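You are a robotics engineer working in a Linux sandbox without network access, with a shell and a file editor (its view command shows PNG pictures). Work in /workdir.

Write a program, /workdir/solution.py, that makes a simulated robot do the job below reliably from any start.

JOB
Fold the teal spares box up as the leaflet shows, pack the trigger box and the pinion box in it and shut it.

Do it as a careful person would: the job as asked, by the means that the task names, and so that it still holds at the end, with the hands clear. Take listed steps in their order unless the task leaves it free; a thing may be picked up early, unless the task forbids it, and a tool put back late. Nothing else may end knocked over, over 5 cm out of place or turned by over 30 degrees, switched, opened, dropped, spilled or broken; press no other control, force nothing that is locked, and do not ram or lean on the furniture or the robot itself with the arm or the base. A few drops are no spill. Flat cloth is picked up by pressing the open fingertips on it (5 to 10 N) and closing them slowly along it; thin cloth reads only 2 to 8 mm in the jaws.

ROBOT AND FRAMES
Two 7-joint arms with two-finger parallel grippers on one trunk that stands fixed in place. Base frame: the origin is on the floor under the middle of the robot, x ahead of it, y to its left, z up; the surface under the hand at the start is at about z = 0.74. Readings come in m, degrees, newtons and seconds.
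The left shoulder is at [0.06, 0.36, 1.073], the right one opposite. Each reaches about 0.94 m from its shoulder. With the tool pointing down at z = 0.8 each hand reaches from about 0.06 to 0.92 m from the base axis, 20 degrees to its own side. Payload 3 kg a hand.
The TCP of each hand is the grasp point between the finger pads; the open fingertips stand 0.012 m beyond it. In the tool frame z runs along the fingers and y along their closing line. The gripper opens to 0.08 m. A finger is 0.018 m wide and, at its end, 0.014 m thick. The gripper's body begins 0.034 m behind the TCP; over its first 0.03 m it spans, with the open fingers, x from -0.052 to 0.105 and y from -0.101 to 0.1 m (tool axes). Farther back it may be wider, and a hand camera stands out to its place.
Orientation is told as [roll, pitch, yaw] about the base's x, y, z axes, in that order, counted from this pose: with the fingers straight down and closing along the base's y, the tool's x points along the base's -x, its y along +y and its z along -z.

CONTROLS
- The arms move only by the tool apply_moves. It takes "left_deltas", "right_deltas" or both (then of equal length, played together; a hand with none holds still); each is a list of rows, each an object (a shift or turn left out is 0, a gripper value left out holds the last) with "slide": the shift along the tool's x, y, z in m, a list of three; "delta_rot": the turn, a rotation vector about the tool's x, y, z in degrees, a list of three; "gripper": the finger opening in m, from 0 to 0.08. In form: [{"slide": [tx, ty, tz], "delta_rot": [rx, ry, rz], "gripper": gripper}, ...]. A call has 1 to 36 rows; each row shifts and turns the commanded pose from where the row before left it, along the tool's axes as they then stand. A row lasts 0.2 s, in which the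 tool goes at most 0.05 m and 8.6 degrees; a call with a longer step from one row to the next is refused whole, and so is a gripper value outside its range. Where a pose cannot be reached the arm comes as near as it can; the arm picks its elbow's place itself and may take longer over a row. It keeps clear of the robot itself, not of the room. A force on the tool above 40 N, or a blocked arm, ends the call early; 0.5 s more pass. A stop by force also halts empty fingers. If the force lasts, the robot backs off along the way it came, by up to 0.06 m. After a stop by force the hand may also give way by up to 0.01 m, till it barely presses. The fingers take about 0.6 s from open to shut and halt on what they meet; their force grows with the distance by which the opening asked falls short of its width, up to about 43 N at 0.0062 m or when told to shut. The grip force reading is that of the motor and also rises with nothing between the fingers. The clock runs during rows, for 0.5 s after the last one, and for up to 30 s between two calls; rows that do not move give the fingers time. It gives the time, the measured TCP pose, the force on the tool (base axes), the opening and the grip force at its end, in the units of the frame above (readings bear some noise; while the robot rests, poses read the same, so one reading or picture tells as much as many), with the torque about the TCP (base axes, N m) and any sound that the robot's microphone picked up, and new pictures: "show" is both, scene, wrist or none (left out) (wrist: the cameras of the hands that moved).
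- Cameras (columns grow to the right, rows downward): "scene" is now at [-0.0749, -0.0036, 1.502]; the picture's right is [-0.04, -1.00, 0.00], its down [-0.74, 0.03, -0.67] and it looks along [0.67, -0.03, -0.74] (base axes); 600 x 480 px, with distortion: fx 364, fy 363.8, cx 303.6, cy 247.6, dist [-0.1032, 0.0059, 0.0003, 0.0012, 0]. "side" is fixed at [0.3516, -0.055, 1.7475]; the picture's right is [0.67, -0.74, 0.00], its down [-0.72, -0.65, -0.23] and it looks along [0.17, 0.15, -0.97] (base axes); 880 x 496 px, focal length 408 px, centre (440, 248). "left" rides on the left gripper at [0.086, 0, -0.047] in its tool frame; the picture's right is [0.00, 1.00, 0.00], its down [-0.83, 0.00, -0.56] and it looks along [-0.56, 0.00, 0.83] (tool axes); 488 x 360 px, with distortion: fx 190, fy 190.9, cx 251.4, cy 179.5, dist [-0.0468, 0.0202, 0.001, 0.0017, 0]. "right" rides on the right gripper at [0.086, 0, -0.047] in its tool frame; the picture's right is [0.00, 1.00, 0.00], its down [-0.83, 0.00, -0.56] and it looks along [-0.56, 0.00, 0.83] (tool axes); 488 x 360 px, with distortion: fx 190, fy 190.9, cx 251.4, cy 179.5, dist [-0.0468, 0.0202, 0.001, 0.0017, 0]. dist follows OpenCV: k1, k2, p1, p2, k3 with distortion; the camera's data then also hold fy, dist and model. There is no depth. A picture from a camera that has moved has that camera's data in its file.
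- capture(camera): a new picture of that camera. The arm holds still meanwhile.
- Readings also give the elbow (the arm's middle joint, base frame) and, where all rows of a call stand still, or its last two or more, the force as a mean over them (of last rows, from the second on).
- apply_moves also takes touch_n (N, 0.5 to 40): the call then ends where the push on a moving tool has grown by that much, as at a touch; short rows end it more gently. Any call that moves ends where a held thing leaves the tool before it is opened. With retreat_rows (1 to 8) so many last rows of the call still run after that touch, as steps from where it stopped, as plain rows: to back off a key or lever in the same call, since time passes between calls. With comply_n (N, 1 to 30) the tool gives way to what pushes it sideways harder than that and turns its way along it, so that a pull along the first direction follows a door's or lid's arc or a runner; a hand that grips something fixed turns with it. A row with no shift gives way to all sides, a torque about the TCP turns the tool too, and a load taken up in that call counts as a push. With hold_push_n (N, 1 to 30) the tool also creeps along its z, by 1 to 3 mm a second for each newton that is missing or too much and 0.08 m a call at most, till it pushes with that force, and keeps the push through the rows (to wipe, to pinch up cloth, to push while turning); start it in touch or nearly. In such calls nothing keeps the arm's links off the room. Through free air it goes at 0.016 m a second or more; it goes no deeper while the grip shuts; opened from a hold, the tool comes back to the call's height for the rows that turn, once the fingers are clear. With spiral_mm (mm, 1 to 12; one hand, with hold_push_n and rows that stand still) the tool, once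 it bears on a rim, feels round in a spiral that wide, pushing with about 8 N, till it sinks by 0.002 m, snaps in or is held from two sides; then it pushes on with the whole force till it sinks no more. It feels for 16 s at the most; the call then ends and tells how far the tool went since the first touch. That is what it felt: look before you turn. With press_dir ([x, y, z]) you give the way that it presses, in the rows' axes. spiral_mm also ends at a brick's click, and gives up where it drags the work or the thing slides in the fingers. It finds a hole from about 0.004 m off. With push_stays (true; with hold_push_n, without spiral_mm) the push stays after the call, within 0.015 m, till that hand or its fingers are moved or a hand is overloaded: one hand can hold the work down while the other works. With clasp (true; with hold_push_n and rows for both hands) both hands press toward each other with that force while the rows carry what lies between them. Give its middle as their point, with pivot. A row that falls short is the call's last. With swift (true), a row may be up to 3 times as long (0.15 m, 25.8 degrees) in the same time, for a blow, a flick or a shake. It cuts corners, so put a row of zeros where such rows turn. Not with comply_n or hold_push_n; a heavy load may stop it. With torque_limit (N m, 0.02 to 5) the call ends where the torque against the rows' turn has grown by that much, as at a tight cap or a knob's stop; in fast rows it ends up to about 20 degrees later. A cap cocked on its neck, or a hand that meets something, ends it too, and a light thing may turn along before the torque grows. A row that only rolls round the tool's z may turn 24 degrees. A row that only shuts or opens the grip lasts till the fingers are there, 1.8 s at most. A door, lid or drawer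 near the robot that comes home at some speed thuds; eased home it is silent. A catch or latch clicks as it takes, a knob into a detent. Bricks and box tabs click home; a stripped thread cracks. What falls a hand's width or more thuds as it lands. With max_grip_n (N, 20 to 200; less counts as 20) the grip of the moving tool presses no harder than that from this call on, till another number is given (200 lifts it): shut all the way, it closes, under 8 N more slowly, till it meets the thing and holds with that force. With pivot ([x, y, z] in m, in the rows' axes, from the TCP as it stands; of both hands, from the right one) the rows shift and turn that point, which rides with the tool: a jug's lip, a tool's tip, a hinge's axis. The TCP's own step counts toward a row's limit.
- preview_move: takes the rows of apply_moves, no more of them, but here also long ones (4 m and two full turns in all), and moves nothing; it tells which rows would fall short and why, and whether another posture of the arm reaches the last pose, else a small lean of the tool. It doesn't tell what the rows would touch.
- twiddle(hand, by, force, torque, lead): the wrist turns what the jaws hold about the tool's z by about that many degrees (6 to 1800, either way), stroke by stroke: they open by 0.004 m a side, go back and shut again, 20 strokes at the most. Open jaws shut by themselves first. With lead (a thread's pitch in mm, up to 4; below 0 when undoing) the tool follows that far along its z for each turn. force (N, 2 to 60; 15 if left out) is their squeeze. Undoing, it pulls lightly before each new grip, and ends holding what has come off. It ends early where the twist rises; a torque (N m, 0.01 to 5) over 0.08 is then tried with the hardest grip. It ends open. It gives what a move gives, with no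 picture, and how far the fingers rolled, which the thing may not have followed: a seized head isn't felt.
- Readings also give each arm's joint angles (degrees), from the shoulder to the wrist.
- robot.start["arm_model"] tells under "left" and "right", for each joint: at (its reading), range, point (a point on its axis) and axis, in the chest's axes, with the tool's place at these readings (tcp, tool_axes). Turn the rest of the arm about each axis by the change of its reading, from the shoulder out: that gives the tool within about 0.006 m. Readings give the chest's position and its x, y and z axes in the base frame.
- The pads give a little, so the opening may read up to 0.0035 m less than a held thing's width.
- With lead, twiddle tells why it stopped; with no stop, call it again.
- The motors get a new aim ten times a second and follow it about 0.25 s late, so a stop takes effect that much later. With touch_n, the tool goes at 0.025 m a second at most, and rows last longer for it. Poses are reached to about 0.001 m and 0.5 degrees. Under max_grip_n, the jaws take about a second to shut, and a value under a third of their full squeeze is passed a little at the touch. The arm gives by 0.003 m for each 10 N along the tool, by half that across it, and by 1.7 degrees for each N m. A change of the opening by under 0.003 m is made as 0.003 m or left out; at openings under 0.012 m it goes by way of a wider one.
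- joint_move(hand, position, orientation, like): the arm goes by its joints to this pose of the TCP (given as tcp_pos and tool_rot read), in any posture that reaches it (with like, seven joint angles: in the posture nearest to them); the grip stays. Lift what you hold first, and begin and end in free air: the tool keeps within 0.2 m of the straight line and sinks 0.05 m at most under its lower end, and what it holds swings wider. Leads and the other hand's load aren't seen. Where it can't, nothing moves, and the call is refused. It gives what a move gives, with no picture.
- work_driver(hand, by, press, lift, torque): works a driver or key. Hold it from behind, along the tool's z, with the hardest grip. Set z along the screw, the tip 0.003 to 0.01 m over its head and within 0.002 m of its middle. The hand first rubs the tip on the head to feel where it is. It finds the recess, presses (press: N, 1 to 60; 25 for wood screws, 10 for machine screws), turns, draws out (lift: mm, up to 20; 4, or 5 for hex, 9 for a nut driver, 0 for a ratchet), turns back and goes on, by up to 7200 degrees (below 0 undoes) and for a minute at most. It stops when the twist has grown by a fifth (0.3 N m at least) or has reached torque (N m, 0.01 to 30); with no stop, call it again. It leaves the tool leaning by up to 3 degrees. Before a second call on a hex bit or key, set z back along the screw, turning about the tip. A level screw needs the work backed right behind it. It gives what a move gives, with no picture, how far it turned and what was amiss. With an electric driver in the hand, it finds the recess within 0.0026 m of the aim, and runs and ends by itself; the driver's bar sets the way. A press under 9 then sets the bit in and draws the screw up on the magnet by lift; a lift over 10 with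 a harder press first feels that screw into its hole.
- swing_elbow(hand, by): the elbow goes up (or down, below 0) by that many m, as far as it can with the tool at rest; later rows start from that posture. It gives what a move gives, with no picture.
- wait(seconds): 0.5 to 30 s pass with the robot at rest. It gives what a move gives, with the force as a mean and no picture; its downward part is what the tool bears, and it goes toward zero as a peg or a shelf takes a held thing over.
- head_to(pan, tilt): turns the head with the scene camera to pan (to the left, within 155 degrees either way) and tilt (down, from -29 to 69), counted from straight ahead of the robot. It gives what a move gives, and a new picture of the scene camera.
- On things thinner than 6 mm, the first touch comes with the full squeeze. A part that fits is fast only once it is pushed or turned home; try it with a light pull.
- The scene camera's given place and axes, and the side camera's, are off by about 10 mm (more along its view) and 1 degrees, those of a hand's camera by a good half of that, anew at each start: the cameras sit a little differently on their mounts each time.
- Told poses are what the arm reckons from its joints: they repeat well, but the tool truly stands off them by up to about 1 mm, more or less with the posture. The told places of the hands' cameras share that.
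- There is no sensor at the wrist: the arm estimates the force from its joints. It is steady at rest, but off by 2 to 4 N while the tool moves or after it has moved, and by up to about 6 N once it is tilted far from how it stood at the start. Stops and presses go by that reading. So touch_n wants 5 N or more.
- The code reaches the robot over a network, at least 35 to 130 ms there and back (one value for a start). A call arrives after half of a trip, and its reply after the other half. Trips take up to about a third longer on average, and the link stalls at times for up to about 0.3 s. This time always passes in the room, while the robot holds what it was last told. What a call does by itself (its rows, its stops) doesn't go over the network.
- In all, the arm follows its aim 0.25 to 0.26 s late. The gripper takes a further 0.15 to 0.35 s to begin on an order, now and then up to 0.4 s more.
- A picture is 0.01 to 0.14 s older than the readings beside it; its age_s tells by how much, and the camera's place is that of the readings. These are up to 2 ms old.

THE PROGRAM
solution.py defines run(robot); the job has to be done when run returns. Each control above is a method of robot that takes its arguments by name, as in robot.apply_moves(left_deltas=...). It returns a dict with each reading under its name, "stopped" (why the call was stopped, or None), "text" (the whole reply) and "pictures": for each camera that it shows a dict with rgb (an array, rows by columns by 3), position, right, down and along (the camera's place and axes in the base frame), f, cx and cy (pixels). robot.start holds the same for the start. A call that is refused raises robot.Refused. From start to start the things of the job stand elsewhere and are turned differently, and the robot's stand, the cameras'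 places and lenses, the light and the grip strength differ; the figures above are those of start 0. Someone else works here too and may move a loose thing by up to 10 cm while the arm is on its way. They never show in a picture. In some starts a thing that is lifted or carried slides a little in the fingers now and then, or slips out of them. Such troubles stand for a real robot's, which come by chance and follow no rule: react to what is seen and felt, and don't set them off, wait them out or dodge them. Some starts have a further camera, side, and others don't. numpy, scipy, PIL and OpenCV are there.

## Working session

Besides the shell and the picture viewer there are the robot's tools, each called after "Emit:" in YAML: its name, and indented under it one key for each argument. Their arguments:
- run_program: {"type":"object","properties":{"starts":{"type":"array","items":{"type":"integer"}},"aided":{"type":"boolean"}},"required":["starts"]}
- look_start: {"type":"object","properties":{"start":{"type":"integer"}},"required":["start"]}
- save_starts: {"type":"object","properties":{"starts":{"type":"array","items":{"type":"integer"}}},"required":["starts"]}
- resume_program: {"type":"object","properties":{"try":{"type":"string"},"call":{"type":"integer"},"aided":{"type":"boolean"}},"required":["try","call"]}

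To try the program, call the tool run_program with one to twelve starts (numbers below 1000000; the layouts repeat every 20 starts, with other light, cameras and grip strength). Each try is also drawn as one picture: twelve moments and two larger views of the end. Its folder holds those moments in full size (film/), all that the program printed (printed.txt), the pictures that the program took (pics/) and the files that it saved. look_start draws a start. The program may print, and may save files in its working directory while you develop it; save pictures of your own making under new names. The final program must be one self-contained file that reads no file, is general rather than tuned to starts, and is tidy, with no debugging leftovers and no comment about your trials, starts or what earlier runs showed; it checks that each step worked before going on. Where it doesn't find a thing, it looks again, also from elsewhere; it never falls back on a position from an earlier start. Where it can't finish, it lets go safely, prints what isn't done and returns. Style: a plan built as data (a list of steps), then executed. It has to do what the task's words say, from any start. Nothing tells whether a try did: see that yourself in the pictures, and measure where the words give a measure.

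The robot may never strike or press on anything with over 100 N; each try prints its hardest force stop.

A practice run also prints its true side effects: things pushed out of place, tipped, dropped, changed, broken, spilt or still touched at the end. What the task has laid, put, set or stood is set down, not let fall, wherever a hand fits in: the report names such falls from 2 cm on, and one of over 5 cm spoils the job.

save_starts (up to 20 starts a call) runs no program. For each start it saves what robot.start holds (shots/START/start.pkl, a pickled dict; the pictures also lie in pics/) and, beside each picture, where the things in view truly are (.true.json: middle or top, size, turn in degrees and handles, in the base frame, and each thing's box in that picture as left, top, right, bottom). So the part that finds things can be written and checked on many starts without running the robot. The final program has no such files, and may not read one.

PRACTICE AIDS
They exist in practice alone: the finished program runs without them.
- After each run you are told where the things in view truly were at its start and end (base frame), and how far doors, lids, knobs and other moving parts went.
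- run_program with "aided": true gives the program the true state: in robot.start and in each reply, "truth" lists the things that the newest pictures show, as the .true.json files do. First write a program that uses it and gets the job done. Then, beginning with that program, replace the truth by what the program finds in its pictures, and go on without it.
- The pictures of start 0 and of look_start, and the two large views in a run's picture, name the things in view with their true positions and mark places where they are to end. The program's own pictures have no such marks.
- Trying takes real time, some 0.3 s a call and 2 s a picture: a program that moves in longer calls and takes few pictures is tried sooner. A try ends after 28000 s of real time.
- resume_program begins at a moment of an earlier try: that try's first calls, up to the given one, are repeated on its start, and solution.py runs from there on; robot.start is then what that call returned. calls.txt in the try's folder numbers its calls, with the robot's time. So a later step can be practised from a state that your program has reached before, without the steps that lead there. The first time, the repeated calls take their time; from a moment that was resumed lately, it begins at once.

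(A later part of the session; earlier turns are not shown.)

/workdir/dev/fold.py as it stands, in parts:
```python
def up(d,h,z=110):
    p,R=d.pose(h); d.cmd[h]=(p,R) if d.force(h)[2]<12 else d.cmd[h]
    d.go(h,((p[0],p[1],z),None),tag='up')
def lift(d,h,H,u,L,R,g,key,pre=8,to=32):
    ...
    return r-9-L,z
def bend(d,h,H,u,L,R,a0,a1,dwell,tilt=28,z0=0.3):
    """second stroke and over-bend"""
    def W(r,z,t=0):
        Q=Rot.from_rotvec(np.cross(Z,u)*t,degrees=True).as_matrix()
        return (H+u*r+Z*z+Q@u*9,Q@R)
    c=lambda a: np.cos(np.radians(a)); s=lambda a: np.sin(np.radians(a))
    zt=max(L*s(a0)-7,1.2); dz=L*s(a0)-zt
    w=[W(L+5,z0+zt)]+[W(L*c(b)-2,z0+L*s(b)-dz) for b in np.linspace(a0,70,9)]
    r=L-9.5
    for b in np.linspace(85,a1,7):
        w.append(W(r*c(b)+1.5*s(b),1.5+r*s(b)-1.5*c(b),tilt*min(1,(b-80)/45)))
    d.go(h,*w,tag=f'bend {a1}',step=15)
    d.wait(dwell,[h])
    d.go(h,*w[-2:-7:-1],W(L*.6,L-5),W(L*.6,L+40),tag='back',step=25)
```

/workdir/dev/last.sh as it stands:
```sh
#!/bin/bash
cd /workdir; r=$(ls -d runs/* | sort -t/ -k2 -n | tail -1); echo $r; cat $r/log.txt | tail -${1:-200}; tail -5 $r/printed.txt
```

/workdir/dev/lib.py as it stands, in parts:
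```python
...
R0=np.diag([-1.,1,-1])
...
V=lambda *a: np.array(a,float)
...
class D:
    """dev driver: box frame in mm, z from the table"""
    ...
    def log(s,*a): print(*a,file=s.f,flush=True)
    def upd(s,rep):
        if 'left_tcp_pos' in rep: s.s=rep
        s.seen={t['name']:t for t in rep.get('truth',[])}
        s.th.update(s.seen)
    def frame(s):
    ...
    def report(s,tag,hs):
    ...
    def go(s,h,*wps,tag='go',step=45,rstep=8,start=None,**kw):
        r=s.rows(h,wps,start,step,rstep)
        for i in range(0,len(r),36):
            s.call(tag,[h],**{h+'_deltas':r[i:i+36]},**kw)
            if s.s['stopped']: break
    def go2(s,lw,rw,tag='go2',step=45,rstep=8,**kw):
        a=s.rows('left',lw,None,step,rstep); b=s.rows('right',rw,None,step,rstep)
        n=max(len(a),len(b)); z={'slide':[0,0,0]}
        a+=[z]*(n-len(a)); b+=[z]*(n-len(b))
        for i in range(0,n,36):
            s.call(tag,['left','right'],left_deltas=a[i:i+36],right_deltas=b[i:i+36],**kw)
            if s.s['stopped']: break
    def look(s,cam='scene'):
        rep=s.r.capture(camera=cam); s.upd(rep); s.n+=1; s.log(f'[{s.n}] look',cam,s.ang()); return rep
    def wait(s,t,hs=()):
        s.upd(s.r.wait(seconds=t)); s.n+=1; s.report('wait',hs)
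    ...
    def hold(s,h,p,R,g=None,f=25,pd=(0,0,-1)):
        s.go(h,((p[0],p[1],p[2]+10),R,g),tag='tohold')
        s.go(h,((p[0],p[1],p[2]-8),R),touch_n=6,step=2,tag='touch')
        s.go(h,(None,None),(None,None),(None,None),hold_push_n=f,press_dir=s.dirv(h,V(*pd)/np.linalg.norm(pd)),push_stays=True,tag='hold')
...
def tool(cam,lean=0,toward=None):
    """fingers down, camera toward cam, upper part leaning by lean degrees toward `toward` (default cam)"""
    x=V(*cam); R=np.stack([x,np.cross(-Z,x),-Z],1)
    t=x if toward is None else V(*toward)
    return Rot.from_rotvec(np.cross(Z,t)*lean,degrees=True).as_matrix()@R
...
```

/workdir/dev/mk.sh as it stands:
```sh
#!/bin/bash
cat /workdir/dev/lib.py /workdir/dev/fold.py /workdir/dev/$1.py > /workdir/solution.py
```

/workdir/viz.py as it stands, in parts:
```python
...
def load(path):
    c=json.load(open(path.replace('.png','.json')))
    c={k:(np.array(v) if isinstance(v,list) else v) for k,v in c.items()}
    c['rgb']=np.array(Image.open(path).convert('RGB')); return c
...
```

```bash
cd /workdir && dev/last.sh | grep -v '^\[' | cut -c1-260;  dev/last.sh | grep -E 'TXT|STOP' | sed 's/F([^)]*)//g' | cut -c1-260; ls runs/023*/pics
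```

```text
runs/023_start14
== (0.46, 0.08)
far left sep 222 [0.2079, 0.2511, 1.343] [0.1701, -0.2382, 1.3551] [38.6, 19.6, -5.1, 135.7, 4.2, 24.9, -141.9] [35.7, 16.3, 25.0, 144.0, -18.6, 22.4, 69.3]
far left off45 sep 210 [0.2079, 0.2511, 1.343] [0.1649, -0.257, 1.365] [38.6, 19.6, -5.1, 135.7, 4.2, 24.9, -141.9] [30.8, 12.8, 25.0, 149.8, -16.3, 19.0, 62.4]
far left swung sep 141 [0.3231, 0.474, 1.23] [0.207, -0.2369, 1.3371] [-39.2, 55.2, 70.0, 129.5, -71.2, 54.6, -94.0] [29.9, 22.2, 23.8, 134.1, -19.9, 26.9, 62.3]
far right sep 204 [-0.1581, 0.1409, 1.1789] [0.292, -0.2559, 1.2781] [-29.9, -68.0, 99.2, 152.1, 87.2, 66.4, 8.4] [13.9, 38.3, 33.2, 111.2, -31.4, 39.9, -121.9]
far right off45 sep 172 [-0.139, 0.1251, 1.1831] [0.2921, -0.2561, 1.2779] [-34.4, -67.5, 98.6, 155.6, 88.0, 66.1, 0.1] [13.9, 38.3, 33.2, 111.2, -31.4, 39.9, -121.8]
far right swung sep 166 [-0.128, 0.1139, 1.1759] [0.3721, -0.3569, 1.1681] [-37.5, -68.5, 99.6, 148.9, 86.5, 66.9, 4.2] [-13.7, 67.4, 69.7, 107.3, -72.2, 65.0, -102.7]
== (0.48, 0.26)
far left sep 186 [0.172, 0.19, 1.3278] [0.266, -0.1749, 1.246] [-103.4, -28.8, 122.6, 142.1, 50.6, 31.5, -195.2] [30.9, 46.1, 39.5, 101.5, -38.6, 46.7, 81.4]
far left off45 sep 178 [0.1721, 0.1901, 1.329] [0.266, -0.199, 1.2681] [-103.4, -28.8, 122.6, 142.1, 50.6, 31.5, -195.2] [26.7, 41.2, 38.5, 109.7, -37.2, 42.2, 79.1]
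far left swung sep 190 [0.1299, 0.095, 1.25] [0.2919, -0.188, 1.225] [-88.1, -51.6, 107.3, 139.3, 73.1, 51.3, -207.3] [24.1, 51.9, 49.0, 100.5, -49.6, 52.0, 87.4]
far right sep 100 [0.135, 0.365, 1.3909] [0.3261, -0.1729, 1.102] [-111.9, 3.2, 119.7, 165.9, -11.2, 15.8, -6.0] [21.8, 78.2, 64.3, 61.3, -66.5, 74.2, -110.9]
far right off45 sep 116 [0.143, 0.3683, 1.3891] [0.3259, -0.1731, 1.103] [-85.3, 3.4, 92.5, 167.9, -15.9, 12.5, 23.9] [21.8, 78.2, 64.2, 61.3, -66.4, 74.2, -110.9]
far right swung sep 145 [0.1381, 0.386, 1.3891] [0.332, -0.1819, 1.043] [-97.1, 6.5, 103.6, 170.6, -31.3, 12.5, 42.5] [18.4, 96.1, 92.6, 60.4, -96.6, 89.4, -109.2]
[7] go: l (24.9 0.3 69.8)  g80.0 r (-197.4 -0.2 70.0)  g80.0 box [59.  3.  1.] y9.0 t0  TXT right hand out of reach, approached as far as the arm can: row 6 (row 6: the arm would meet the other arm; short by 0.005 m and 0.0 degrees)
[10] go: l (25.0 0.4 70.0)  g80.0 r (-185.2 -45.0 69.7)  g80.0 box [59.  3.  1.] y9.0 t0  TXT right hand out of reach, approached as far as the arm can: row 8 (row 8: the arm would meet the other arm; short by 0.005 m and 0.0 degrees)
[13] go: l (25.9 -0.1 69.6)  g80.0 r (-114.7 -0.2 70.1)  g80.0 box [59.  3.  1.] y9.0 t0  TXT right hand out of reach, approached as far as the arm can: row 22 (row 22: the arm would meet the other arm; short by 0.005 m and 0.0 degrees)
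[22] go: l (-178.6 0.4 70.3)  g80.0 r (25.1 -0.2 69.7)  g80.0 box [59.  3.  1.] y9.0 t0  TXT left hand out of reach, approached as far as the arm can: row 9 (row 9: the arm would meet the robot's body; short by 0.004 m and 0.0 degrees)
[25] go: l (-146.7 44.6 70.4)  g80.0 r (24.9 -0.1 69.7)  g80.0 box [59.  3.  1.] y9.0 t0  TXT left hand out of reach, approached as far as the arm can: row 16 (row 16: the arm would meet the other arm; short by 0.005 m and 0.0 degrees)
[28] go: l (-142.1 0.3 70.3)  g80.0 r (24.4 -0.1 69.9)  g80.0 box [59.  3.  1.] y9.0 t0  TXT left hand out of reach, approached as far as the arm can: row 17 (row 17: the arm would meet the other arm; short by 0.005 m and 0.0 degrees)
[37] go: l (25.2 0.3 70.5)  g80.0 r (-160.6 -0.4 71.8)  g80.0 box [  14. -173.    1.] y9.0 t0  TXT right hand out of reach, approached as far as the arm can: row 13 (row 13: the arm would meet the other arm; short by 0.005 m and 0.0 degrees)
[40] go: l (25.0 0.4 70.6)  g80.0 r (-153.1 -45.4 69.3)  g80.0 box [  14. -173.    1.] y9.0 t0  TXT right hand out of reach, approached as far as the arm can: row 14 (row 14: the arm would meet the other arm; short by 0.003 m and 0.0 degrees)
[43] go: l (25.6 0.6 70.7)  g80.0 r (-164.5 0.2 70.3)  g80.0 box [  14. -173.    1.] y9.0 t0  TXT right hand out of reach, approached as far as the arm can: row 12 (row 12: the arm would meet the other arm; short by 0.005 m and 0.0 degrees)
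[47] turn: l (-126.2 207.4 132.4)  g80.0 r (-0.3 -249.3 149.3)  g80.0 box [  14. -173.    1.] y9.0 t0  TXT left hand out of reach, approached as far as the arm can: row 6 (row 6: the arm would meet the robot's body; short by 0.008 m and 6.0 degrees)
[50] go: l (-125.6 206.9 133.2)  g80.0 r (24.8 0.4 69.1)  g80.0 box [  14. -173.    1.] y9.0 t0  TXT left hand out of reach, approached as far as the arm can: row 1 (row 1: the arm would meet the robot's body; short by 0.013 m and 8.0 degrees)
[52] go: l (-75.7 47.5 85.0)  g80.0 r (24.5 0.4 69.6)  g80.0 box [  14. -173.    1.] y9.0 t0  TXT left hand out of reach, approached as far as the arm can: row 5 (row 5: the arm would meet the other arm; short by 0.004 m and 3.0 degrees)
[53] go: l (-75.7 47.5 85.0)  g80.0 r (24.6 0.4 69.8)  g80.0 box [  14. -173.    1.] y9.0 t0  TXT left hand out of reach, approached as far as the arm can: row 1 (row 1: the arm would meet the other arm; short by 0.031 m and 7.0 degrees)
[54] go: l (-142.1 46.5 77.9)  g80.0 r (24.3 0.7 69.7)  g80.0 box [  14. -173.    1.] y9.0 t0  TXT left hand out of reach, approached as far as the arm can: row 3 (row 3: the arm would meet the robot's body; short by 0.021 m and 5.0 degrees)
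[55] go: l (-91.0 45.7 72.8)  g80.0 r (24.6 0.4 69.7)  g80.0 box [  14. -173.    1.] y9.0 t0  TXT left hand out of reach, approached as far as the arm can: row 12 (row 12: the arm would meet the other arm; short by 0.005 m and 1.0 degrees)
[56] go: l (-144.4 45.3 71.5)  g80.0 r (24.3 0.6 69.7)  g80.0 box [  14. -173.    1.] y9.0 t0  TXT left hand out of reach, approached as far as the arm can: row 2 (row 2: the arm would meet the robot's body; short by 0.034 m and 2.0 degrees)
[57] go: l (-144.2 45.2 71.5)  g80.0 r (24.4 0.9 69.2)  g80.0 box [  14. -173.    1.] y9.0 t0  TXT left hand out of reach, approached as far as the arm can: row 1 (row 1: the arm would meet the robot's body; short by 0.044 m and 2.0 degrees)
[58] go: l (-120.1 33.0 71.2)  g80.0 r (24.5 1.0 69.2)  g80.0 box [  14. -173.    1.] y9.0 t0  TXT left hand out of reach, approached as far as the arm can: row 7 (row 7: the arm would meet the other arm; short by 0.005 m and 0.0 degrees)
[59] go: l (-155.1 21.6 70.8)  g80.0 r (24.1 0.8 69.2)  g80.0 box [  14. -173.    1.] y9.0 t0  TXT left hand out of reach, approached as far as the arm can: row 2 (row 2: the arm would meet the robot's body; short by 0.034 m and 1.0 degrees)
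000_left.json
000_left.png
000_right.json
000_right.png
000_scene.json
000_scene.png
000_side.json
000_side.png
021_side.json
021_side.png
044_side.json
044_side.png
```

View /workdir/runs/023_start14/pics/021_side.png

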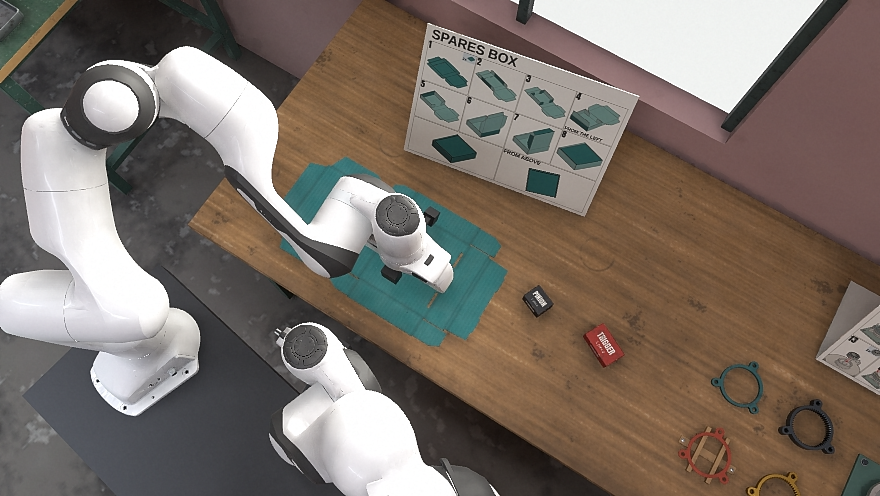

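```bash
cd /workdir && python - <<'EOF'
import pickle,json
s=pickle.load(open('shots/14/start.pkl','rb'))
for h in ('left','right'):
    m=s['arm_model'][h]
    print(h,{k:v for k,v in m.items() if k!='joints'})
    for j in m.get('joints',[]): print('  ',j)
print([k for k in s])
EOF
```

```text
left {'at': [20.96, -4.95, 5.59, 133.62, 0.62, 51.31, 26.2], 'range': [[-164.0, 164.0], [-99.0, 99.0], [-164.0, 164.0], [6.0, 174.0], [-164.0, 164.0], [-33.0, 179.0], [-209.0, 119.0]], 'point': [[0.06, 0.36, 0.0], [0.06, 0.36, 0.0], [0.0345, 0.3698, 0.3148], [0.108, 0.333, 0.3219], [0.423, 0.1774, 0.1463], [0.423, 0.1774, 0.1463], [0.502, 0.1386, 0.0393]], 'axis': [[0.0, 0.0, -1.0], [0.3577, 0.9338, 0.0], [0.0806, -0.0309, -0.9963], [0.4467, 0.8947, 0.0084], [-0.7007, 0.344, 0.6251], [0.4406, 0.8977, 0.0], [0.0, 0.0001, 1.0]], 'slides': [False, False, False, False, False, False, False], 'tcp': [0.502, 0.1386, -0.0607], 'tool_axes': [[-1.0, -0.0009, 0.0], [-0.0009, 1.0, -0.0001], [0.0, -0.0001, -1.0]]}
right {'at': [6.04, 10.18, 4.92, 114.32, -1.06, 55.59, 11.49], 'range': [[-164.0, 164.0], [-99.0, 99.0], [-164.0, 164.0], [6.0, 174.0], [-164.0, 164.0], [-33.0, 179.0], [-209.0, 119.0]], 'point': [[0.06, -0.36, 0.0], [0.06, -0.36, 0.0], [0.1155, -0.3541, 0.311], [0.1952, -0.3386, 0.2965], [0.5516, -0.2678, 0.1473], [0.5516, -0.2678, 0.1473], [0.6377, -0.2503, 0.0402]], 'axis': [[0.0, 0.0, 1.0], [-0.1052, 0.9945, 0.0], [0.1757, 0.0186, 0.9843], [-0.1887, 0.9819, 0.0151], [0.8081, 0.164, -0.5657], [-0.1989, 0.98, -0.0001], [-0.0007, -0.0003, -1.0]], 'slides': [False, False, False, False, False, False, False], 'tcp': [0.6377, -0.2504, -0.0598], 'tool_axes': [[-1.0, 0.0003, 0.0007], [0.0003, 1.0, -0.0003], [-0.0007, -0.0003, -1.0]]}
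['stopped', 'text', 'time', 'left_tcp_pos', 'left_tool_rot', 'left_wrist_force', 'left_torque', 'left_opening', 'left_gripper_force', 'left_joint angles', 'left_elbow', 'right_tcp_pos', 'right_tool_rot', 'right_wrist_force', 'right_torque', 'right_opening', 'right_gripper_force', 'right_joint angles', 'right_elbow', 'chest position', 'chest axes', 'head pan, tilt', 'pictures', 'arm_model']
```

```bash
cd /workdir
cat >> dev/lib.py <<'EOF'
from scipy.optimize import least_squares
def fk(m,q):
    R=np.eye(3); t=np.zeros(3); pts=[]
    for a,p,dq in zip(m['axis'],m['point'],np.asarray(q)-m['at']):
        pts.append(R@p+t); Q=Rot.from_rotvec(V(*a)*dq,degrees=True).as_matrix()
        t=t+R@(p-Q@p); R=R@Q
    return R@m['tcp']+t,R@np.array(m['tool_axes']).T,pts
def swivel(pts):
    n=pts[4]-pts[0]; n/=np.linalg.norm(n); o=np.cross(Z,n)*np.sign(pts[0][1]); o/=np.linalg.norm(o)
    u=Z-n*n[2]; u/=np.linalg.norm(u); e=pts[3]-pts[0]
    return np.degrees(np.arctan2(e@o,e@u))
def ik(m,p,R,psi):
    def res(q):
        t,Q,pts=fk(m,q); return np.r_[(t-p)*1000,Rot.from_matrix(Q@R.T).as_rotvec(degrees=True)*3,(swivel(pts)-psi)*.3]
    lo,hi=np.array(m['range']).T
    return min((least_squares(res,[-20,55,65,115,-65,55,s],bounds=(lo+4,hi-4),max_nfev=40) for s in (-130,40)),key=lambda r:r.cost+1e-5*abs(r.x[6]+45)).x
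MODEL={}
def post(d,h,p,R,psi=50):
    m=MODEL.setdefault(h,d.r.start.get('arm_model',{}).get(h))
    Rb=d.B@R; pb=d.c+d.B@(V(*p)-12*R[:,2])/1000
    q=ik(m,pb-V(*d.r.start['chest position']),Rb,psi)
    try: d.upd(d.r.joint_move(hand=h,position=pb.tolist(),orientation=Rot.from_matrix(Rb@R0.T).as_euler('xyz',degrees=True).tolist(),like=q.tolist()))
    except d.r.Refused as e: d.log('REFUSED',str(e)[:300]); raise
    d.n+=1; d.cmd[h]=(V(*p),R); d.report('post',[h]); d.log('     q',np.round(q),'got',d.s[h+'_joint angles'])
def psis(d):
    return [round(swivel(fk(d.r.start['arm_model'][h],d.s[h+'_joint angles'])[2])) for h in ('left','right')]
EOF
cat >> dev/fold.py <<'EOF'
def ear(d,h,sx,sy,R,a1=152,dwell=7,r=38,a0=0,side=78):
    H=V(sx*(91.5+38/np.tan(np.radians(side))),sy*78,24)
    def W(b,extra=0):
        b=np.radians(b); dd=V(-sx*np.sin(b),sy*np.cos(b),0); n=V(sx*np.cos(b),sy*np.sin(b),0)
        return (H+r*dd+(15*abs(n[0])+9*abs(n[1])+1.5+extra)*n,R,0)
    p=W(a0,10)[0]
    d.go(h,((p[0],p[1],75),R,0),W(a0,10),*[W(b) for b in np.linspace(a0,a1,14)],tag=f'ear {sx} {sy}')
    d.wait(dwell,[h])
    w=[W(b) for b in np.linspace(a1,75,6)[1:]]
    d.go(h,*w,(w[-1][0]+Z*55,R),tag='back')
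def sides(d):
    post(d,'left',(60,200,200),tool(-X)); post(d,'right',(-60,-150,200),tool(-X,20))
    d.go2([((160,0,150),tool(-X),80)],[((-60,0,150),tool(-X,20),80)])
    d.hold('right',(-35,0,6),tool(-X,20),f=30,pd=(-.2,0,-1))
    d.frame(); d.log(psis(d))
    e,z=lift(d,'left',V(91.5,0,0),X,45.5,tool(-X),80,'RS')
    d.frame()
    bend(d,'left',V(91.5,0,0),X,45.5,tool(-X),9,133,8)
    d.log(psis(d))
    up(d,'right')
    d.go2([((60,200,200),tool(-X))],[((-150,-60,110),tool(-X))])
    post(d,'left',(60,200,200),tool(X,-3)); d.look(); d.frame()
    d.go('left',((35,0,110),tool(X,-2)))
    d.hold('left',(35,0,4),tool(X,-2),f=30,pd=(-.1,0,-1))
    d.frame(); d.log(psis(d))
    e,z=lift(d,'right',V(-91.5,0,0),-X,45.5,tool(-X),80,'LS')
    d.frame()
    bend(d,'right',V(-91.5,0,0),-X,45.5,tool(-X),9,133,8)
    d.log(psis(d))
    up(d,'left')
    d.go2([((0,220,200),None)],[((-60,-200,200),None)])
def ears(d):
    post(d,'left',(0,220,200),tool(Y)); post(d,'right',(0,-200,200),tool(-Y)); d.look(); d.frame()
    d.go('left',((0,62,100),None))
    d.hold('left',(0,62,3),tool(Y),f=15)
    for sx in (1,-1): ear(d,'right',sx,-1,tool(-Y))
    d.log(psis(d))
    up(d,'left'); d.go2([((0,150,100),None)],[((0,-55,100),None,80)])
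    d.hold('right',(0,-55,3),tool(-Y),f=15)
    for sx in (1,-1): ear(d,'left',sx,1,tool(Y),r=34)
    d.log(psis(d))
    up(d,'right')
EOF
cat > dev/e9.py <<'EOF'
def run(robot):
    d=D(robot); d.both=1
    sides(d); ears(d)
    d.go2([((0,220,200),None)],[((0,-200,200),None)])
    d.look('side'); d.look()
EOF
dev/mk.sh e9
cat > dev/last.sh <<'EOF'
#!/bin/bash
cd /workdir; r=$(ls -d runs/* | sort -t/ -k2 -n | tail -1); echo $r; cat $r/log.txt | tail -${1:-200} | sed -E 's/([0-9])\.[0-9]/\1/g; s/ g(79|80)//g; s/ t0//; s/\. +/ /g; s/\.\]/]/; s/hand out of reach, approached as far as the arm can//' | cut -c1-${2:-230}; tail -5 $r/printed.txt
EOF
```

```text
(no output)
```

Emit:
run_program:
  starts: [14]
  aided: true

```text
start 14: the program ran to its end; ended at 165 s after 60 calls; force stops 0; side effects: none; picture: runs/024_start14/film.png
truly, at the start (base frame, m): teal spares box middle [0.518, 0.091, 0.741], turned 9.0 degrees; trigger box middle [0.633, -0.313, 0.754], turned -109.0 degrees; teal spares box inside top [0.518, 0.093, 0.743], turned 9.0 degrees; pinion box middle [0.617, -0.157, 0.756], turned -104.0 degrees; teal spares box back wall middle [0.502, 0.194, 0.741], turned to -0.0 degrees (shut 90.0, open 0.0); teal spares box left side middle [0.406, 0.073, 0.741], turned to 0.0 degrees (shut 90.0, open 0.0); teal spares box left back ear middle [0.389, 0.175, 0.741], turned to 0.0 degrees (shut 90.0, open 0.0); teal spares box right side middle [0.631, 0.109, 0.741], turned to 0.0 degrees (shut 90.0, open 0.0); teal spares box right back ear middle [0.614, 0.212, 0.741], turned to 0.0 degrees (shut 90.0, open 0.0); teal spares box lid middle [0.486, 0.292, 0.741], turned to 0.0 degrees (shut 90.0, open 0.0); teal spares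 box front wall middle [0.535, -0.012, 0.741], turned to -0.0 degrees (shut 90.0, open 0.0); teal spares box wall top middle [0.539, -0.037, 0.741], turned to -0.0 degrees (shut 90.0, open 0.0); teal spares box left lid wing middle [0.382, 0.278, 0.741], turned to 0.0 degrees (shut 90.0, open 0.0); teal spares box left front ear middle [0.423, -0.033, 0.741], turned to -0.0 degrees (shut 90.0, open 0.0); teal spares box right lid wing middle [0.588, 0.311, 0.741], turned to 0.0 degrees (shut 90.0, open 0.0); teal spares box right front ear middle [0.648, 0.004, 0.741], turned to -0.0 degrees (shut 90.0, open 0.0)
truly, at the end (base frame, m): teal spares box middle [0.523, 0.096, 0.741], turned 11.0 degrees; trigger box middle [0.633, -0.313, 0.754], turned -109.0 degrees; teal spares box inside top [0.522, 0.097, 0.743], turned 11.0 degrees; pinion box middle [0.617, -0.157, 0.756], turned -104.0 degrees; teal spares box lid middle [0.484, 0.295, 0.742], turned to -0.0 degrees (shut 90.0, open 0.0); teal spares box inner wall middle [0.552, -0.057, 0.743], turned to 0.4 degrees (shut 90.0, open 0.0); teal spares box wall top middle [0.548, -0.032, 0.742], turned to 0.8 degrees (shut 90.0, open 0.0); teal spares box lid flap middle [0.466, 0.388, 0.741], turned to 0.0 degrees (shut 90.0, open 0.0); teal spares box front wall middle [0.543, -0.007, 0.742], turned to 0.7 degrees (shut 90.0, open 0.0); teal spares box right front ear middle [0.608, 0.031, 0.772], turned to 86.2 degrees (shut 90.0, open 0.0); teal spares box left lid wing middle [0.381, 0.278, 0.742], turned to 0.0 degrees (shut 90.0, open 0.0); teal spares box right lid wing middle [0.586, 0.318, 0.742], turned to 0.0 degrees (shut 90.0, open 0.0); teal spares box left front ear middle [0.437, -0.03, 0.757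], turned to -1.4 degrees (shut 90.0, open 0.0); teal spares box back wall middle [0.503, 0.198, 0.742], turned to 0.0 degrees (shut 90.0, open 0.0); teal spares box right back ear middle [0.581, 0.187, 0.771], turned to 89.4 degrees (shut 90.0, open 0.0); teal spares box left back ear middle [0.397, 0.177, 0.757], turned to -1.5 degrees (shut 90.0, open 0.0)
truly, parts that move: teal spares box back wall turns from 90 (shut) to 0 (open) degrees: -0 at the start, -0 to 0.2 on the way, 0 at the end; teal spares box left side turns from 90 (shut) to 0 (open) degrees: 0 at the start, 0 to 59.2 on the way, 44.9 at the end; teal spares box left back ear turns from 90 (shut) to 0 (open) degrees: 0 at the start, -1.5 to 0.1 on the way, -1.5 at the end; teal spares box right side turns from 90 (shut) to 0 (open) degrees: 0 at the start, 0 to 129.4 on the way, 71.6 at the end; teal spares box right back ear turns from 90 (shut) to 0 (open) degrees: 0 at the start, 0 to 151.8 on the way, 89.4 at the end; teal spares box lid turns from 90 (shut) to 0 (open) degrees: 0 at the start, -0.1 to 0 on the way, -0 at the end; teal spares box front wall turns from 90 (shut) to 0 (open) degrees: -0 at the start, -0 to 0.8 on the way, 0.7 at the end; teal spares box wall top turns from 90 (shut) to 0 (open) degrees: -0 at the start, -0 to 0.8 on the way, 0.8 at the end
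```

```bash
cd /workdir && dev/last.sh
```

```text
runs/024_start14
[1] post: l (60 199 200) F(-1 -0 0) r (62 -356 261) F(-1 -0 0) box [-0 -0 1] y9 
     q [-80 49 92 133 -56 64 55] got [-80, 46, 91, 133, -54, 62, 54]
[2] post: l (60 199 200) F(-0 0 1) r (-60 -150 199) F(-1 2 -1) box [-0 -0 1] y9 
     q [-54 49 93 139 -81 57 80] got [-54, 46, 92, 139, -79, 53, 80]
[3] go2: l (160 0 150) F(-2 0 1) r (-60 0 150) F(-0 -0 -0) box [-0 -0 1] y9 
[4] tohold: l (159 0 149) F(-1 -0 1) r (-35 0 15) F(-0 0 1) box [-0 -0 1] y9 
[5] touch: l (159 0 149) F(-0 -0 2) r (-35 0 6) F(1 -0 1) box [-0 -0 1] y9  TOUCH
[6] hold: l (159 0 150) F(-0 -0 2) r (-35 0 5) F(2 -4 28) box [-0 -0 1] y9 
[50, 49]
[7] go: l (150 -0 5) F(-2 -0 1) r (-35 -0 5) F(2 -4 30) box [-0 -0 1] y9 
[8] touch table: l (149 -0 0) F(-1 -0 1) r (-35 -0 5) F(2 -5 31) box [-0 -0 1] y9  TOUCH
[9] touch edge: l (145 0 1) F(-0 0 1) r (-35 -0 5) F(2 -5 31) box [-0 -0 1] y9 RS1 TOUCH
[10] lift: l (135 1 26) F(8 0 1) r (-37 0 5) F(-3 -4 30) box [-2 1 1] y9 RS36
[11] back: l (150 -0 23) F(-2 0 1) r (-37 0 5) F(-3 -5 31) box [-2 1 1] y9 RS13
[12] bend 133: l (77 0 26) F(-0 0 4) r (-35 -0 5) F(-3 -5 31) box [ 0 -0 1] y9 RS129
[13] wait: l (77 0 26) F(-0 0 3) r (-35 -0 5) F(-2 -5 30) box [ 0 -0 1] y9 RS129
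[14] back: l (126 -0 83) F(-1 -0 1) r (-35 0 5) F(-2 -5 30) box [ 0 -0 1] y9 RS76
[48, 49]
[15] up: l (126 -0 82) F(-2 -0 1) r (-36 -0 96) F(1 0 0) box [-1 -0 1] y9 RS76
[16] go2: l (60 199 200) F(-1 1 0) r (-149 -59 110) F(-0 1 0) box [-1 -0 1] y9 
[17] post: l (60 200 199) F(-2 0 1) r (-149 -60 110) F(1 1 0) box [-1 -0 1] y9 
     q [ -82 49 94 136 -60 62 -122] got [-82, 48, 93, 135, -59, 61, -122]
[18] look scene box [-1 -0 1] y9 
[19] go: l (35 -0 109) F(-1 -0 0) r (-149 -59 110) F(-1 1 1) box [-0 0 1] y9 RS76
[20] tohold: l (35 0 13) F(-2 -1 0) r (-149 -60 110) F(-2 2 1) box [-0 0 1] y9 RS76
[21] touch: l (36 -0 3) F(-1 0 1) r (-149 -60 110) F(-2 2 1) box [-0 0 1] y9 RS76 TOUCH
[22] hold: l (35 -0 3) F(-1 5 30) r (-149 -60 110) F(-2 2 1) box [-0 0 1] y9 RS76
[48, 52]
[23] go: l (36 -0 3) F(-1 5 30) r (-151 0 6) F(-1 -0 0) box [0 0 1] y9 RS76
[24] touch table: l (36 -0 3) F(-1 5 30) r (-151 0 0) F(-1 -1 1) box [0 0 1] y9 RS76 TOUCH
[25] touch edge: l (36 -0 3) F(-1 5 30) r (-145 0 1) F(-2 0 0) box [0 0 1] y9 RS76 TOUCH
[26] lift: l (38 -0 3) F(3 3 28) r (-136 0 25) F(-15 1 4) box [2 0 1] y9 LS31 RS76
[27] back: l (38 -0 3) F(1 5 30) r (-149 -0 24) F(-0 0 0) box [2 0 1] y9 LS10 RS76
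[28] bend 133: l (36 -0 3) F(2 3 28) r (-125 0 32) F(-7 -0 1) box [0 0 1] y9 LS57 RS76 TXT right : row 10 (row 10: the arm would meet the other arm; short by 005 m and 0 degrees)
[29] wait: l (36 -0 3) F(3 3 28) r (-125 0 32) F(-6 -0 1) box [0 0 1] y9 LS58 RS76
[30] back: l (36 -0 3) F(2 3 28) r (-124 -0 62) F(0 -0 0) box [0 0 1] y9 LS59 RS76 TXT right : row 12 (row 12: the arm would meet the other arm; short by 021 m and 0 degrees)
[48, 51]
[31] up: l (33 -0 98) F(-1 1 1) r (-123 -0 62) F(-0 -0 0) box [-1 1 1] y9 LS59 RS76
[32] go2: l (0 220 199) F(-0 0 1) r (-60 -199 200) F(-0 0 3) box [-1 1 1] y9 
[33] post: l (-0 219 200) F(-1 0 1) r (-60 -199 200) F(-1 0 1) box [-1 1 1] y9 
     q [ 86 -49 -79 145 -57 63 -33] got [85, -46, -78, 145, -54, 61, -34]
[34] post: l (-0 219 200) F(-0 0 1) r (-0 -199 200) F(-2 0 -0) box [-1 1 1] y9 
     q [-48 49 84 121 -56 66 -35] got [-47, 49, 84, 121, -55, 65, -35]
[35] look scene box [-1 1 1] y9 
[36] go: l (0 62 100) F(-2 -0 1) r (1 -200 200) F(-0 0 0) box [0 0 1] y9 LS59 RS76
[37] tohold: l (0 61 13) F(-1 0 0) r (1 -200 199) F(-0 -0 1) box [0 0 1] y9 LS59 RS76
[38] touch: l (0 61 3) F(-1 1 2) r (1 -200 199) F(-0 -0 1) box [0 0 1] y9 LS59 RS76 TOUCH
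[39] hold: l (0 61 3) F(-3 4 15) r (1 -200 200) F(-0 -0 1) box [0 0 1] y9 LS59 RS76
[40] ear 1 -1: l (0 60 3) F(-4 1 15) r (65 -53 24) F(-3 -0 0) g0 box [-0 -1 1] y9 LS59 RS73 RFE153 WT1 IW0
[41] wait: l (0 60 3) F(-3 1 15) r (65 -53 24) F(-3 -0 0) g0 box [-0 -1 1] y9 LS59 RS72 RFE153 WT1 IW0
[42] back: l (0 60 3) F(-3 2 15) r (66 -101 79) F(-2 1 0) g0 box [-0 -1 1] y9 LS59 RS72 RFE90 WT1 IW0
[43] ear -1 -1: l (1 61 3) F(-0 3 14) r (-64 -52 24) F(-1 -0 0) g0 box [6 3 1] y12 LS45 RS72 LFE-2 RFE90 FW1 WT1 IW0
[44] wait: l (1 61 3) F(-0 3 14) r (-64 -52 24) F(-1 -0 0) g0 box [6 3 1] y12 LS45 RS72 LFE-2 RFE90 FW1 WT1 IW0
[45] back: l (1 61 3) F(-1 2 13) r (-66 -101 78) F(-1 0 1) g0 box [6 3 1] y12 LS45 RS72 LFE-2 RFE90 FW1 WT1 IW0
[42, 49]
[46] up: l (1 62 104) F(-3 -0 0) r (-66 -101 78) F(-0 0 1) g0 box [6 3 1] y12 LS45 RS72 LFE-2 RFE90 FW1 WT1 IW0
[47] go2: l (-0 149 100) F(-1 0 0) r (-0 -54 100) F(-1 1 0) box [6 3 1] y12 LS45 RS72 LFE-2 RFE90 FW1 WT1 IW0
[48] tohold: l (-0 150 100) F(-2 -0 0) r (0 -54 13) F(-1 1 1) box [6 3 1] y12 LS45 RS72 LFE-2 RFE90 FW1 WT1 IW0
[49] touch: l (-0 150 100) F(-2 -0 0) r (0 -54 3) F(-2 1 1) box [6 3 1] y12 LS45 RS72 LFE-2 RFE87 FW1 WT1 IW0 TOUCH
[50] hold: l (-0 150 100) F(-2 -0 0) r (1 -54 2) F(-5 -2 15) box [6 3 1] y12 LS45 RS72 LFE-2 RFE86 FW1 WT1 IW0
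[51] ear 1 1: l (65 56 24) F(-2 0 0) g0 r (1 -54 2) F(-4 -1 14) box [6 3 1] y12 LS45 RS74 LFE-2 RFE86 RBE152 FW1 WT1 IW0
[52] wait: l (65 56 24) F(-2 0 0) g0 r (1 -54 2) F(-4 -1 14) box [6 3 1] y12 LS45 RS73 LFE-1 RFE86 RBE152 FW1 WT1 IW0
[53] back: l (69 100 78) F(-1 0 0) g0 r (1 -54 2) F(-3 -0 13) box [6 3 1] y12 LS45 RS72 LFE-1 RFE86 RBE90 FW1 WT1 IW0
[54] ear -1 1: l (-67 56 24) F(-1 -1 0) g0 r (2 -54 3) F(-1 -2 14) box [8 3 1] y11 LS45 RS72 LFE-1 RFE86 LBE-2 RBE90 FW1 WT1
[55] wait: l (-67 56 24) F(-1 -1 0) g0 r (2 -54 3) F(-1 -2 14) box [8 3 1] y11 LS45 RS72 LFE-1 RFE86 LBE-2 RBE90 FW1 WT1
[56] back: l (-71 100 79) F(-1 -0 1) g0 r (2 -54 3) F(-1 -0 13) box [8 3 1] y11 LS45 RS72 LFE-1 RFE86 LBE-2 RBE89 FW1 WT1
[37, 52]
[57] up: l (-71 99 79) F(-0 0 1) g0 r (1 -54 102) F(-1 -1 -1) box [8 3 1] y11 LS45 RS72 LFE-1 RFE86 LBE-2 RBE89 FW1 WT1
[58] go2: l (-0 219 199) F(-2 0 0) g0 r (0 -199 200) F(-0 -2 1) box [8 3 1] y11 LFE-1 RFE86 LBE-2 RBE89 FW1 WT1
[59] look side box [8 3 1] y11 LFE-1 RFE86 LBE-2 RBE89 FW1 WT1
[60] look scene box [8 3 1] y11 LFE-1 RFE86 LBE-2 RBE89 FW1 WT1
```

```bash
cd /workdir && python - <<'EOF'
s=open('dev/lib.py').read()
s=s.replace("lo,hi=np.array(m['range']).T\n","lo,hi=np.array(m['range']).T; lo[1]=0\n")
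s=s.replace("; d.log('     q',np.round(q),'got',d.s[h+'_joint angles'])","")
open('dev/lib.py','w').write(s)
s=open('dev/fold.py').read()
a=s.index("def bend("); b=s.index("def ear(")
s=s[:a]+'''def bend(d,h,H,u,L,R,a0,a1,dwell,tilt=28,z0=0.3):
    """second stroke and over-bend"""
    c=lambda a: np.cos(np.radians(a)); s=lambda a: np.sin(np.radians(a))
    def W(r,z,t=0):
        Q=Rot.from_rotvec(np.cross(Z,u)*t,degrees=True).as_matrix()
        return (H+u*r+Z*z+Q@u*9,Q@R)
    zt=max(L*s(a0)-7,1.2); e=L*s(a0)-zt
    w=[W(L+5,z0+zt)]
    for b in np.linspace(a0,70,9):
        t=max(0,b-25)*.36
        w.append(W(L*c(b)+1.5*s(b)-3-e*s(t),z0+L*s(b)-e*c(t),t))
    r=L-9
    for b in np.linspace(85,a1,7):
        w.append(W(r*c(b)+1.5*s(b),1.5+r*s(b)-1.5*c(b),min(tilt,16+(b-70)*.3)))
    d.go(h,*w,tag=f'bend {a1}',step=15)
    d.wait(dwell,[h])
    d.go(h,*w[-2:-7:-1],W(L*.6,L-5,10),W(L*.6,L+40),tag='back',step=25)
'''+s[b:]
s=s.replace("post(d,'left',(60,200,200),tool(X,-3))","post(d,'left',(60,200,200),tool(X,-3),62)")
s=s.replace("(35,0,110),tool(X,-2)","(35,25,110),tool(X,-2)").replace("(35,0,4),tool(X,-2)","(35,25,4),tool(X,-2)").replace("V(-91.5,0,0),-X","V(-91.5,-15,0),-X")
s=s.replace("9,133,8","9,136,8")
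open('dev/fold.py','w').write(s)
EOF
dev/mk.sh e9
```

```text
(no output)
```

Emit:
run_program:
  starts: [14]
  aided: true

```text
start 14: the program ran to its end; ended at 155 s after 60 calls; force stops 5, the hardest at 43 N; side effects: spares box right side is still touched; spares box does not stay where it was left; picture: runs/025_start14/film.png
truly, at the start (base frame, m): teal spares box middle [0.518, 0.091, 0.741], turned 9.0 degrees; trigger box middle [0.633, -0.313, 0.754], turned -109.0 degrees; teal spares box inside top [0.518, 0.093, 0.743], turned 9.0 degrees; pinion box middle [0.617, -0.157, 0.756], turned -104.0 degrees; teal spares box back wall middle [0.502, 0.194, 0.741], turned to -0.0 degrees (shut 90.0, open 0.0); teal spares box left side middle [0.406, 0.073, 0.741], turned to 0.0 degrees (shut 90.0, open 0.0); teal spares box left back ear middle [0.389, 0.175, 0.741], turned to 0.0 degrees (shut 90.0, open 0.0); teal spares box right side middle [0.631, 0.109, 0.741], turned to 0.0 degrees (shut 90.0, open 0.0); teal spares box right back ear middle [0.614, 0.212, 0.741], turned to 0.0 degrees (shut 90.0, open 0.0); teal spares box lid middle [0.486, 0.292, 0.741], turned to 0.0 degrees (shut 90.0, open 0.0); teal spares box front wall middle [0.535, -0.012, 0.741], turned to -0.0 degrees (shut 90.0, open 0.0); teal spares box wall top middle [0.539, -0.037, 0.741], turned to -0.0 degrees (shut 90.0, open 0.0); teal spares box left lid wing middle [0.382, 0.278, 0.741], turned to 0.0 degrees (shut 90.0, open 0.0); teal spares box left front ear middle [0.423, -0.033, 0.741], turned to -0.0 degrees (shut 90.0, open 0.0); teal spares box right lid wing middle [0.588, 0.311, 0.741], turned to 0.0 degrees (shut 90.0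, open 0.0); teal spares box right front ear middle [0.648, 0.004, 0.741], turned to -0.0 degrees (shut 90.0, open 0.0)
truly, at the end (base frame, m): teal spares box middle [0.405, 0.247, 0.913], turned 9.0 degrees; trigger box middle [0.633, -0.313, 0.754], turned -109.0 degrees; teal spares box inside top [0.405, 0.248, 0.915], turned 9.0 degrees; pinion box middle [0.617, -0.157, 0.756], turned -104.0 degrees; teal spares box right side middle [0.495, 0.262, 0.928], turned to 95.0 degrees (shut 90.0, open 0.0); teal spares box right back ear middle [0.478, 0.364, 0.927], turned to -0.1 degrees (shut 90.0, open 0.0); teal spares box back wall middle [0.388, 0.35, 0.912], turned to -1.8 degrees (shut 90.0, open 0.0); teal spares box right front ear middle [0.48, 0.182, 0.928], turned to 94.3 degrees (shut 90.0, open 0.0); teal spares box right lid wing middle [0.474, 0.467, 0.899], turned to 1.4 degrees (shut 90.0, open 0.0); teal spares box front wall middle [0.422, 0.144, 0.914], turned to 0.5 degrees (shut 90.0, open 0.0); teal spares box lid middle [0.372, 0.447, 0.908], turned to -0.8 degrees (shut 90.0, open 0.0); teal spares box left side middle [0.309, 0.231, 0.944], turned to 68.5 degrees (shut 90.0, open 0.0); teal spares box left back ear middle [0.292, 0.333, 0.943], turned to -0.3 degrees (shut 90.0, open 0.0); teal spares box wall top middle [0.427, 0.118, 0.914], turned to -1.4 degrees (shut 90.0, open 0.0); teal spares box inner wall middle [0.431, 0.093, 0.914], turned to 1.1 degrees (shut 90.0, open 0.0); teal spares box left front ear middle [0.331, 0.127, 0.945], turned to 8.5 degrees (shut 90.0, open 0.0)
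truly, parts that move: teal spares box back wall turns from 90 (shut) to 0 (open) degrees: -0 at the start, -1.8 to 2.5 on the way, -1.8 at the end; teal spares box left side turns from 90 (shut) to 0 (open) degrees: 0 at the start, 0 to 134.3 on the way, 68.5 at the end; teal spares box left back ear turns from 90 (shut) to 0 (open) degrees: 0 at the start, -0.3 to 0.1 on the way, -0.3 at the end; teal spares box right side turns from 90 (shut) to 0 (open) degrees: 0 at the start, 0 to 133.1 on the way, 95 at the end; teal spares box right back ear turns from 90 (shut) to 0 (open) degrees: 0 at the start, -0.1 to 0 on the way, -0.1 at the end; teal spares box lid turns from 90 (shut) to 0 (open) degrees: 0 at the start, -0.8 to 9.6 on the way, -0.8 at the end; teal spares box front wall turns from 90 (shut) to 0 (open) degrees: -0 at the start, -0.1 to 0.8 on the way, 0.5 at the end; teal spares box wall top turns from 90 (shut) to 0 (open) degrees: -0 at the start, -1.4 to 1.2 on the way, -1.4 at the end
```

```bash
cd /workdir && dev/last.sh | grep -vE 'tohold|touch:|go2|post|wait'; ls runs/025*/pics | grep png
```

```text
runs/025_start14
[6] hold: l (159 0 150) F(-1 -0 1) r (-35 0 5) F(2 -4 29) box [-0 -0 1] y9 
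[50, 50]
[7] go: l (150 0 5) F(-2 -0 1) r (-35 0 5) F(2 -4 29) box [-0 -0 1] y9 
[8] touch table: l (150 -0 0) F(-1 -0 0) r (-35 0 5) F(1 -4 30) box [-0 -0 1] y9  TOUCH
[9] touch edge: l (145 -0 1) F(-1 -1 1) r (-35 0 5) F(1 -4 29) box [-0 -0 1] y9 RS1 TOUCH
[10] lift: l (135 2 26) F(8 0 2) r (-38 1 5) F(-5 -3 30) box [-3 1 1] y9 RS33
[11] back: l (149 1 23) F(-2 0 1) r (-38 1 5) F(-5 -4 30) box [-3 1 1] y9 RS11
[12] bend 136: l (75 0 25) F(-0 0 4) r (-35 0 5) F(-4 -3 30) box [-0 -0 1] y9 RS132
[14] back: l (129 0 85) F(-2 0 0) r (-35 0 5) F(-4 -2 29) box [-0 -0 1] y9 RS78
[47, 50]
[15] up: l (129 0 85) F(-1 0 1) r (-36 -1 96) F(-0 -0 -0) box [-0 -0 1] y9 RS78
[18] look scene box [-0 -0 1] y9 
[19] go: l (34 25 110) F(-2 -0 0) r (-149 -59 110) F(-0 0 0) box [-0 0 1] y9 RS78
[22] hold: l (35 25 3) F(-3 8 30) r (-149 -59 110) F(-1 0 1) box [-0 0 1] y9 RS78
[58, 52]
[23] go: l (35 25 3) F(-0 4 29) r (-151 -14 6) F(-1 0 1) box [0 0 1] y9 RS78
[24] touch table: l (35 25 3) F(-0 4 29) r (-152 -13 0) F(-2 1 1) box [0 0 1] y9 RS78 TOUCH
[25] touch edge: l (35 25 3) F(-0 4 29) r (-145 -15 1) F(-2 1 2) box [0 0 1] y9 RS78 TOUCH
[26] lift: l (37 24 3) F(4 2 28) r (-136 -13 24) F(-16 -0 3) box [ 2 -0 1] y9 LS31 RS78
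[27] back: l (37 24 3) F(3 3 28) r (-149 -14 24) F(-0 1 0) box [ 2 -0 1] y9 LS9 RS78
[28] bend 136: l (35 24 3) F(3 2 29) r (-75 -14 24) F(-3 -0 2) box [0 0 1] y9 LS134 RS78
[30] back: l (35 24 3) F(3 2 29) r (-128 -14 85) F(-2 -0 0) box [ 0 -1 1] y9 LS79 RS78
[58, 51]
[31] up: l (33 25 97) F(-2 -0 1) r (-127 -14 85) F(-1 -0 -0) box [-1 -1 1] y9 LS79 RS78
[35] look scene box [-1 -1 1] y9 
[36] go: l (-0 62 99) F(-3 -0 1) r (2 -199 200) F(0 0 2) box [0 0 1] y9 LS79 RS78
[39] hold: l (-0 62 3) F(-3 2 14) r (2 -199 200) F(-0 1 0) box [0 0 1] y9 LS79 RS78
[40] ear 1 -1: l (0 62 2) F(-4 3 15) r (64 -53 24) F(-2 -1 2) g0 box [-2 2 1] y8 LS79 RS75 RFE155 WT1 IW1
[42] back: l (0 62 2) F(-3 3 15) r (66 -101 79) F(-0 2 0) g0 box [-2 1 1] y9 LS79 RS74 RFE91 WT1 IW1
[43] ear -1 -1: l (3 66 3) F(0 1 0) r (-65 -99 26) F(-2 2 2) g0 box [20 33 2] y14 LS87 RS74 LFE19 RFE91 WT1 IW1 STOP row 16 (left hand): the force on the tool passed its limit at 40 N (the readings are from after the stop); the co
[45] back: l (2 65 3) F(-1 -0 0) r (-67 -103 78) F(-1 1 1) g0 box [32 59 2] y12 LS79 RS74 LFE12 RFE90 WT1 IW1
[45, 46]
[46] up: l (2 65 110) F(-2 -0 0) r (-67 -103 78) F(-0 1 1) g0 box [32 59 2] y12 LS79 RS74 LFE12 RFE90 WT1 IW1
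[50] hold: l (-0 149 100) F(-1 -0 1) r (-0 -56 2) F(-4 -3 15) box [30 59 2] y11 LS72 RS74 LFE4 RFE90 WT1 IW1
[51] ear 1 1: l (87 110 37) F(0 -0 3) g0 r (0 -58 2) F(-2 -3 5) box [ 2 59 2] y11 LS72 RS91 LFE8 RFE90 WT1 IW1 STOP row 13 (left hand): the force on the tool passed its limit at 43 N (the readings are from after the stop); the com
[53] back: l (70 76 37) F(-1 -0 4) g1 r (0 -59 3) F(-0 -0 0) box [-15 28 2] y10 LS72 RS90 LFE8 RFE98 WT1 IW1 STOP row 4 (left hand): the force on the tool passed its limit at 43 N (the readings are from after the stop); the comman
[54] ear -1 1: l (-126 111 37) F(3 -4 -1) g6 r (0 -60 3) F(-0 -1 1) box [-214 71 14] y4 t7 LS68 RS95 LFE8 RFE94 FW1 WT-1 IW1 BW2 LID8 STOP row 8 (left hand): the force on the tool passed its limit at 40 N (the readings are from af
[56] back: l (-72 73 36) F(-2 -1 4) g0 r (0 -60 4) F(-1 0 -0) box [-159 25 11] y9 t6 LS68 RS95 LFE8 RFE94 FW0 WT-1 IW1 BW1 RW2 STOP row 4 (left hand): the force on the tool passed its limit at 40 N (the readings are from after the
[41, 49]
[57] up: l (-72 74 36) F(-2 -0 1) g0 r (0 -60 109) F(1 0 0) box [-158 26 10] y9 t5 LS68 RS95 LFE8 RFE94 FW0 WT-1 IW1 BW1 RW2
[59] look side box [-86 172 174] y9 t5 LS68 RS95 LFE8 RFE94 FW0 WT-1 IW1 BW-2 LID-1 RW1
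[60] look scene box [-85 171 173] y9 t5 LS68 RS95 LFE8 RFE94 FW0 WT-1 IW1 BW-2 LID-1 RW1
000_left.png
000_right.png
000_scene.png
000_side.png
024_scene.png
047_scene.png
078_side.png
079_scene.png
```

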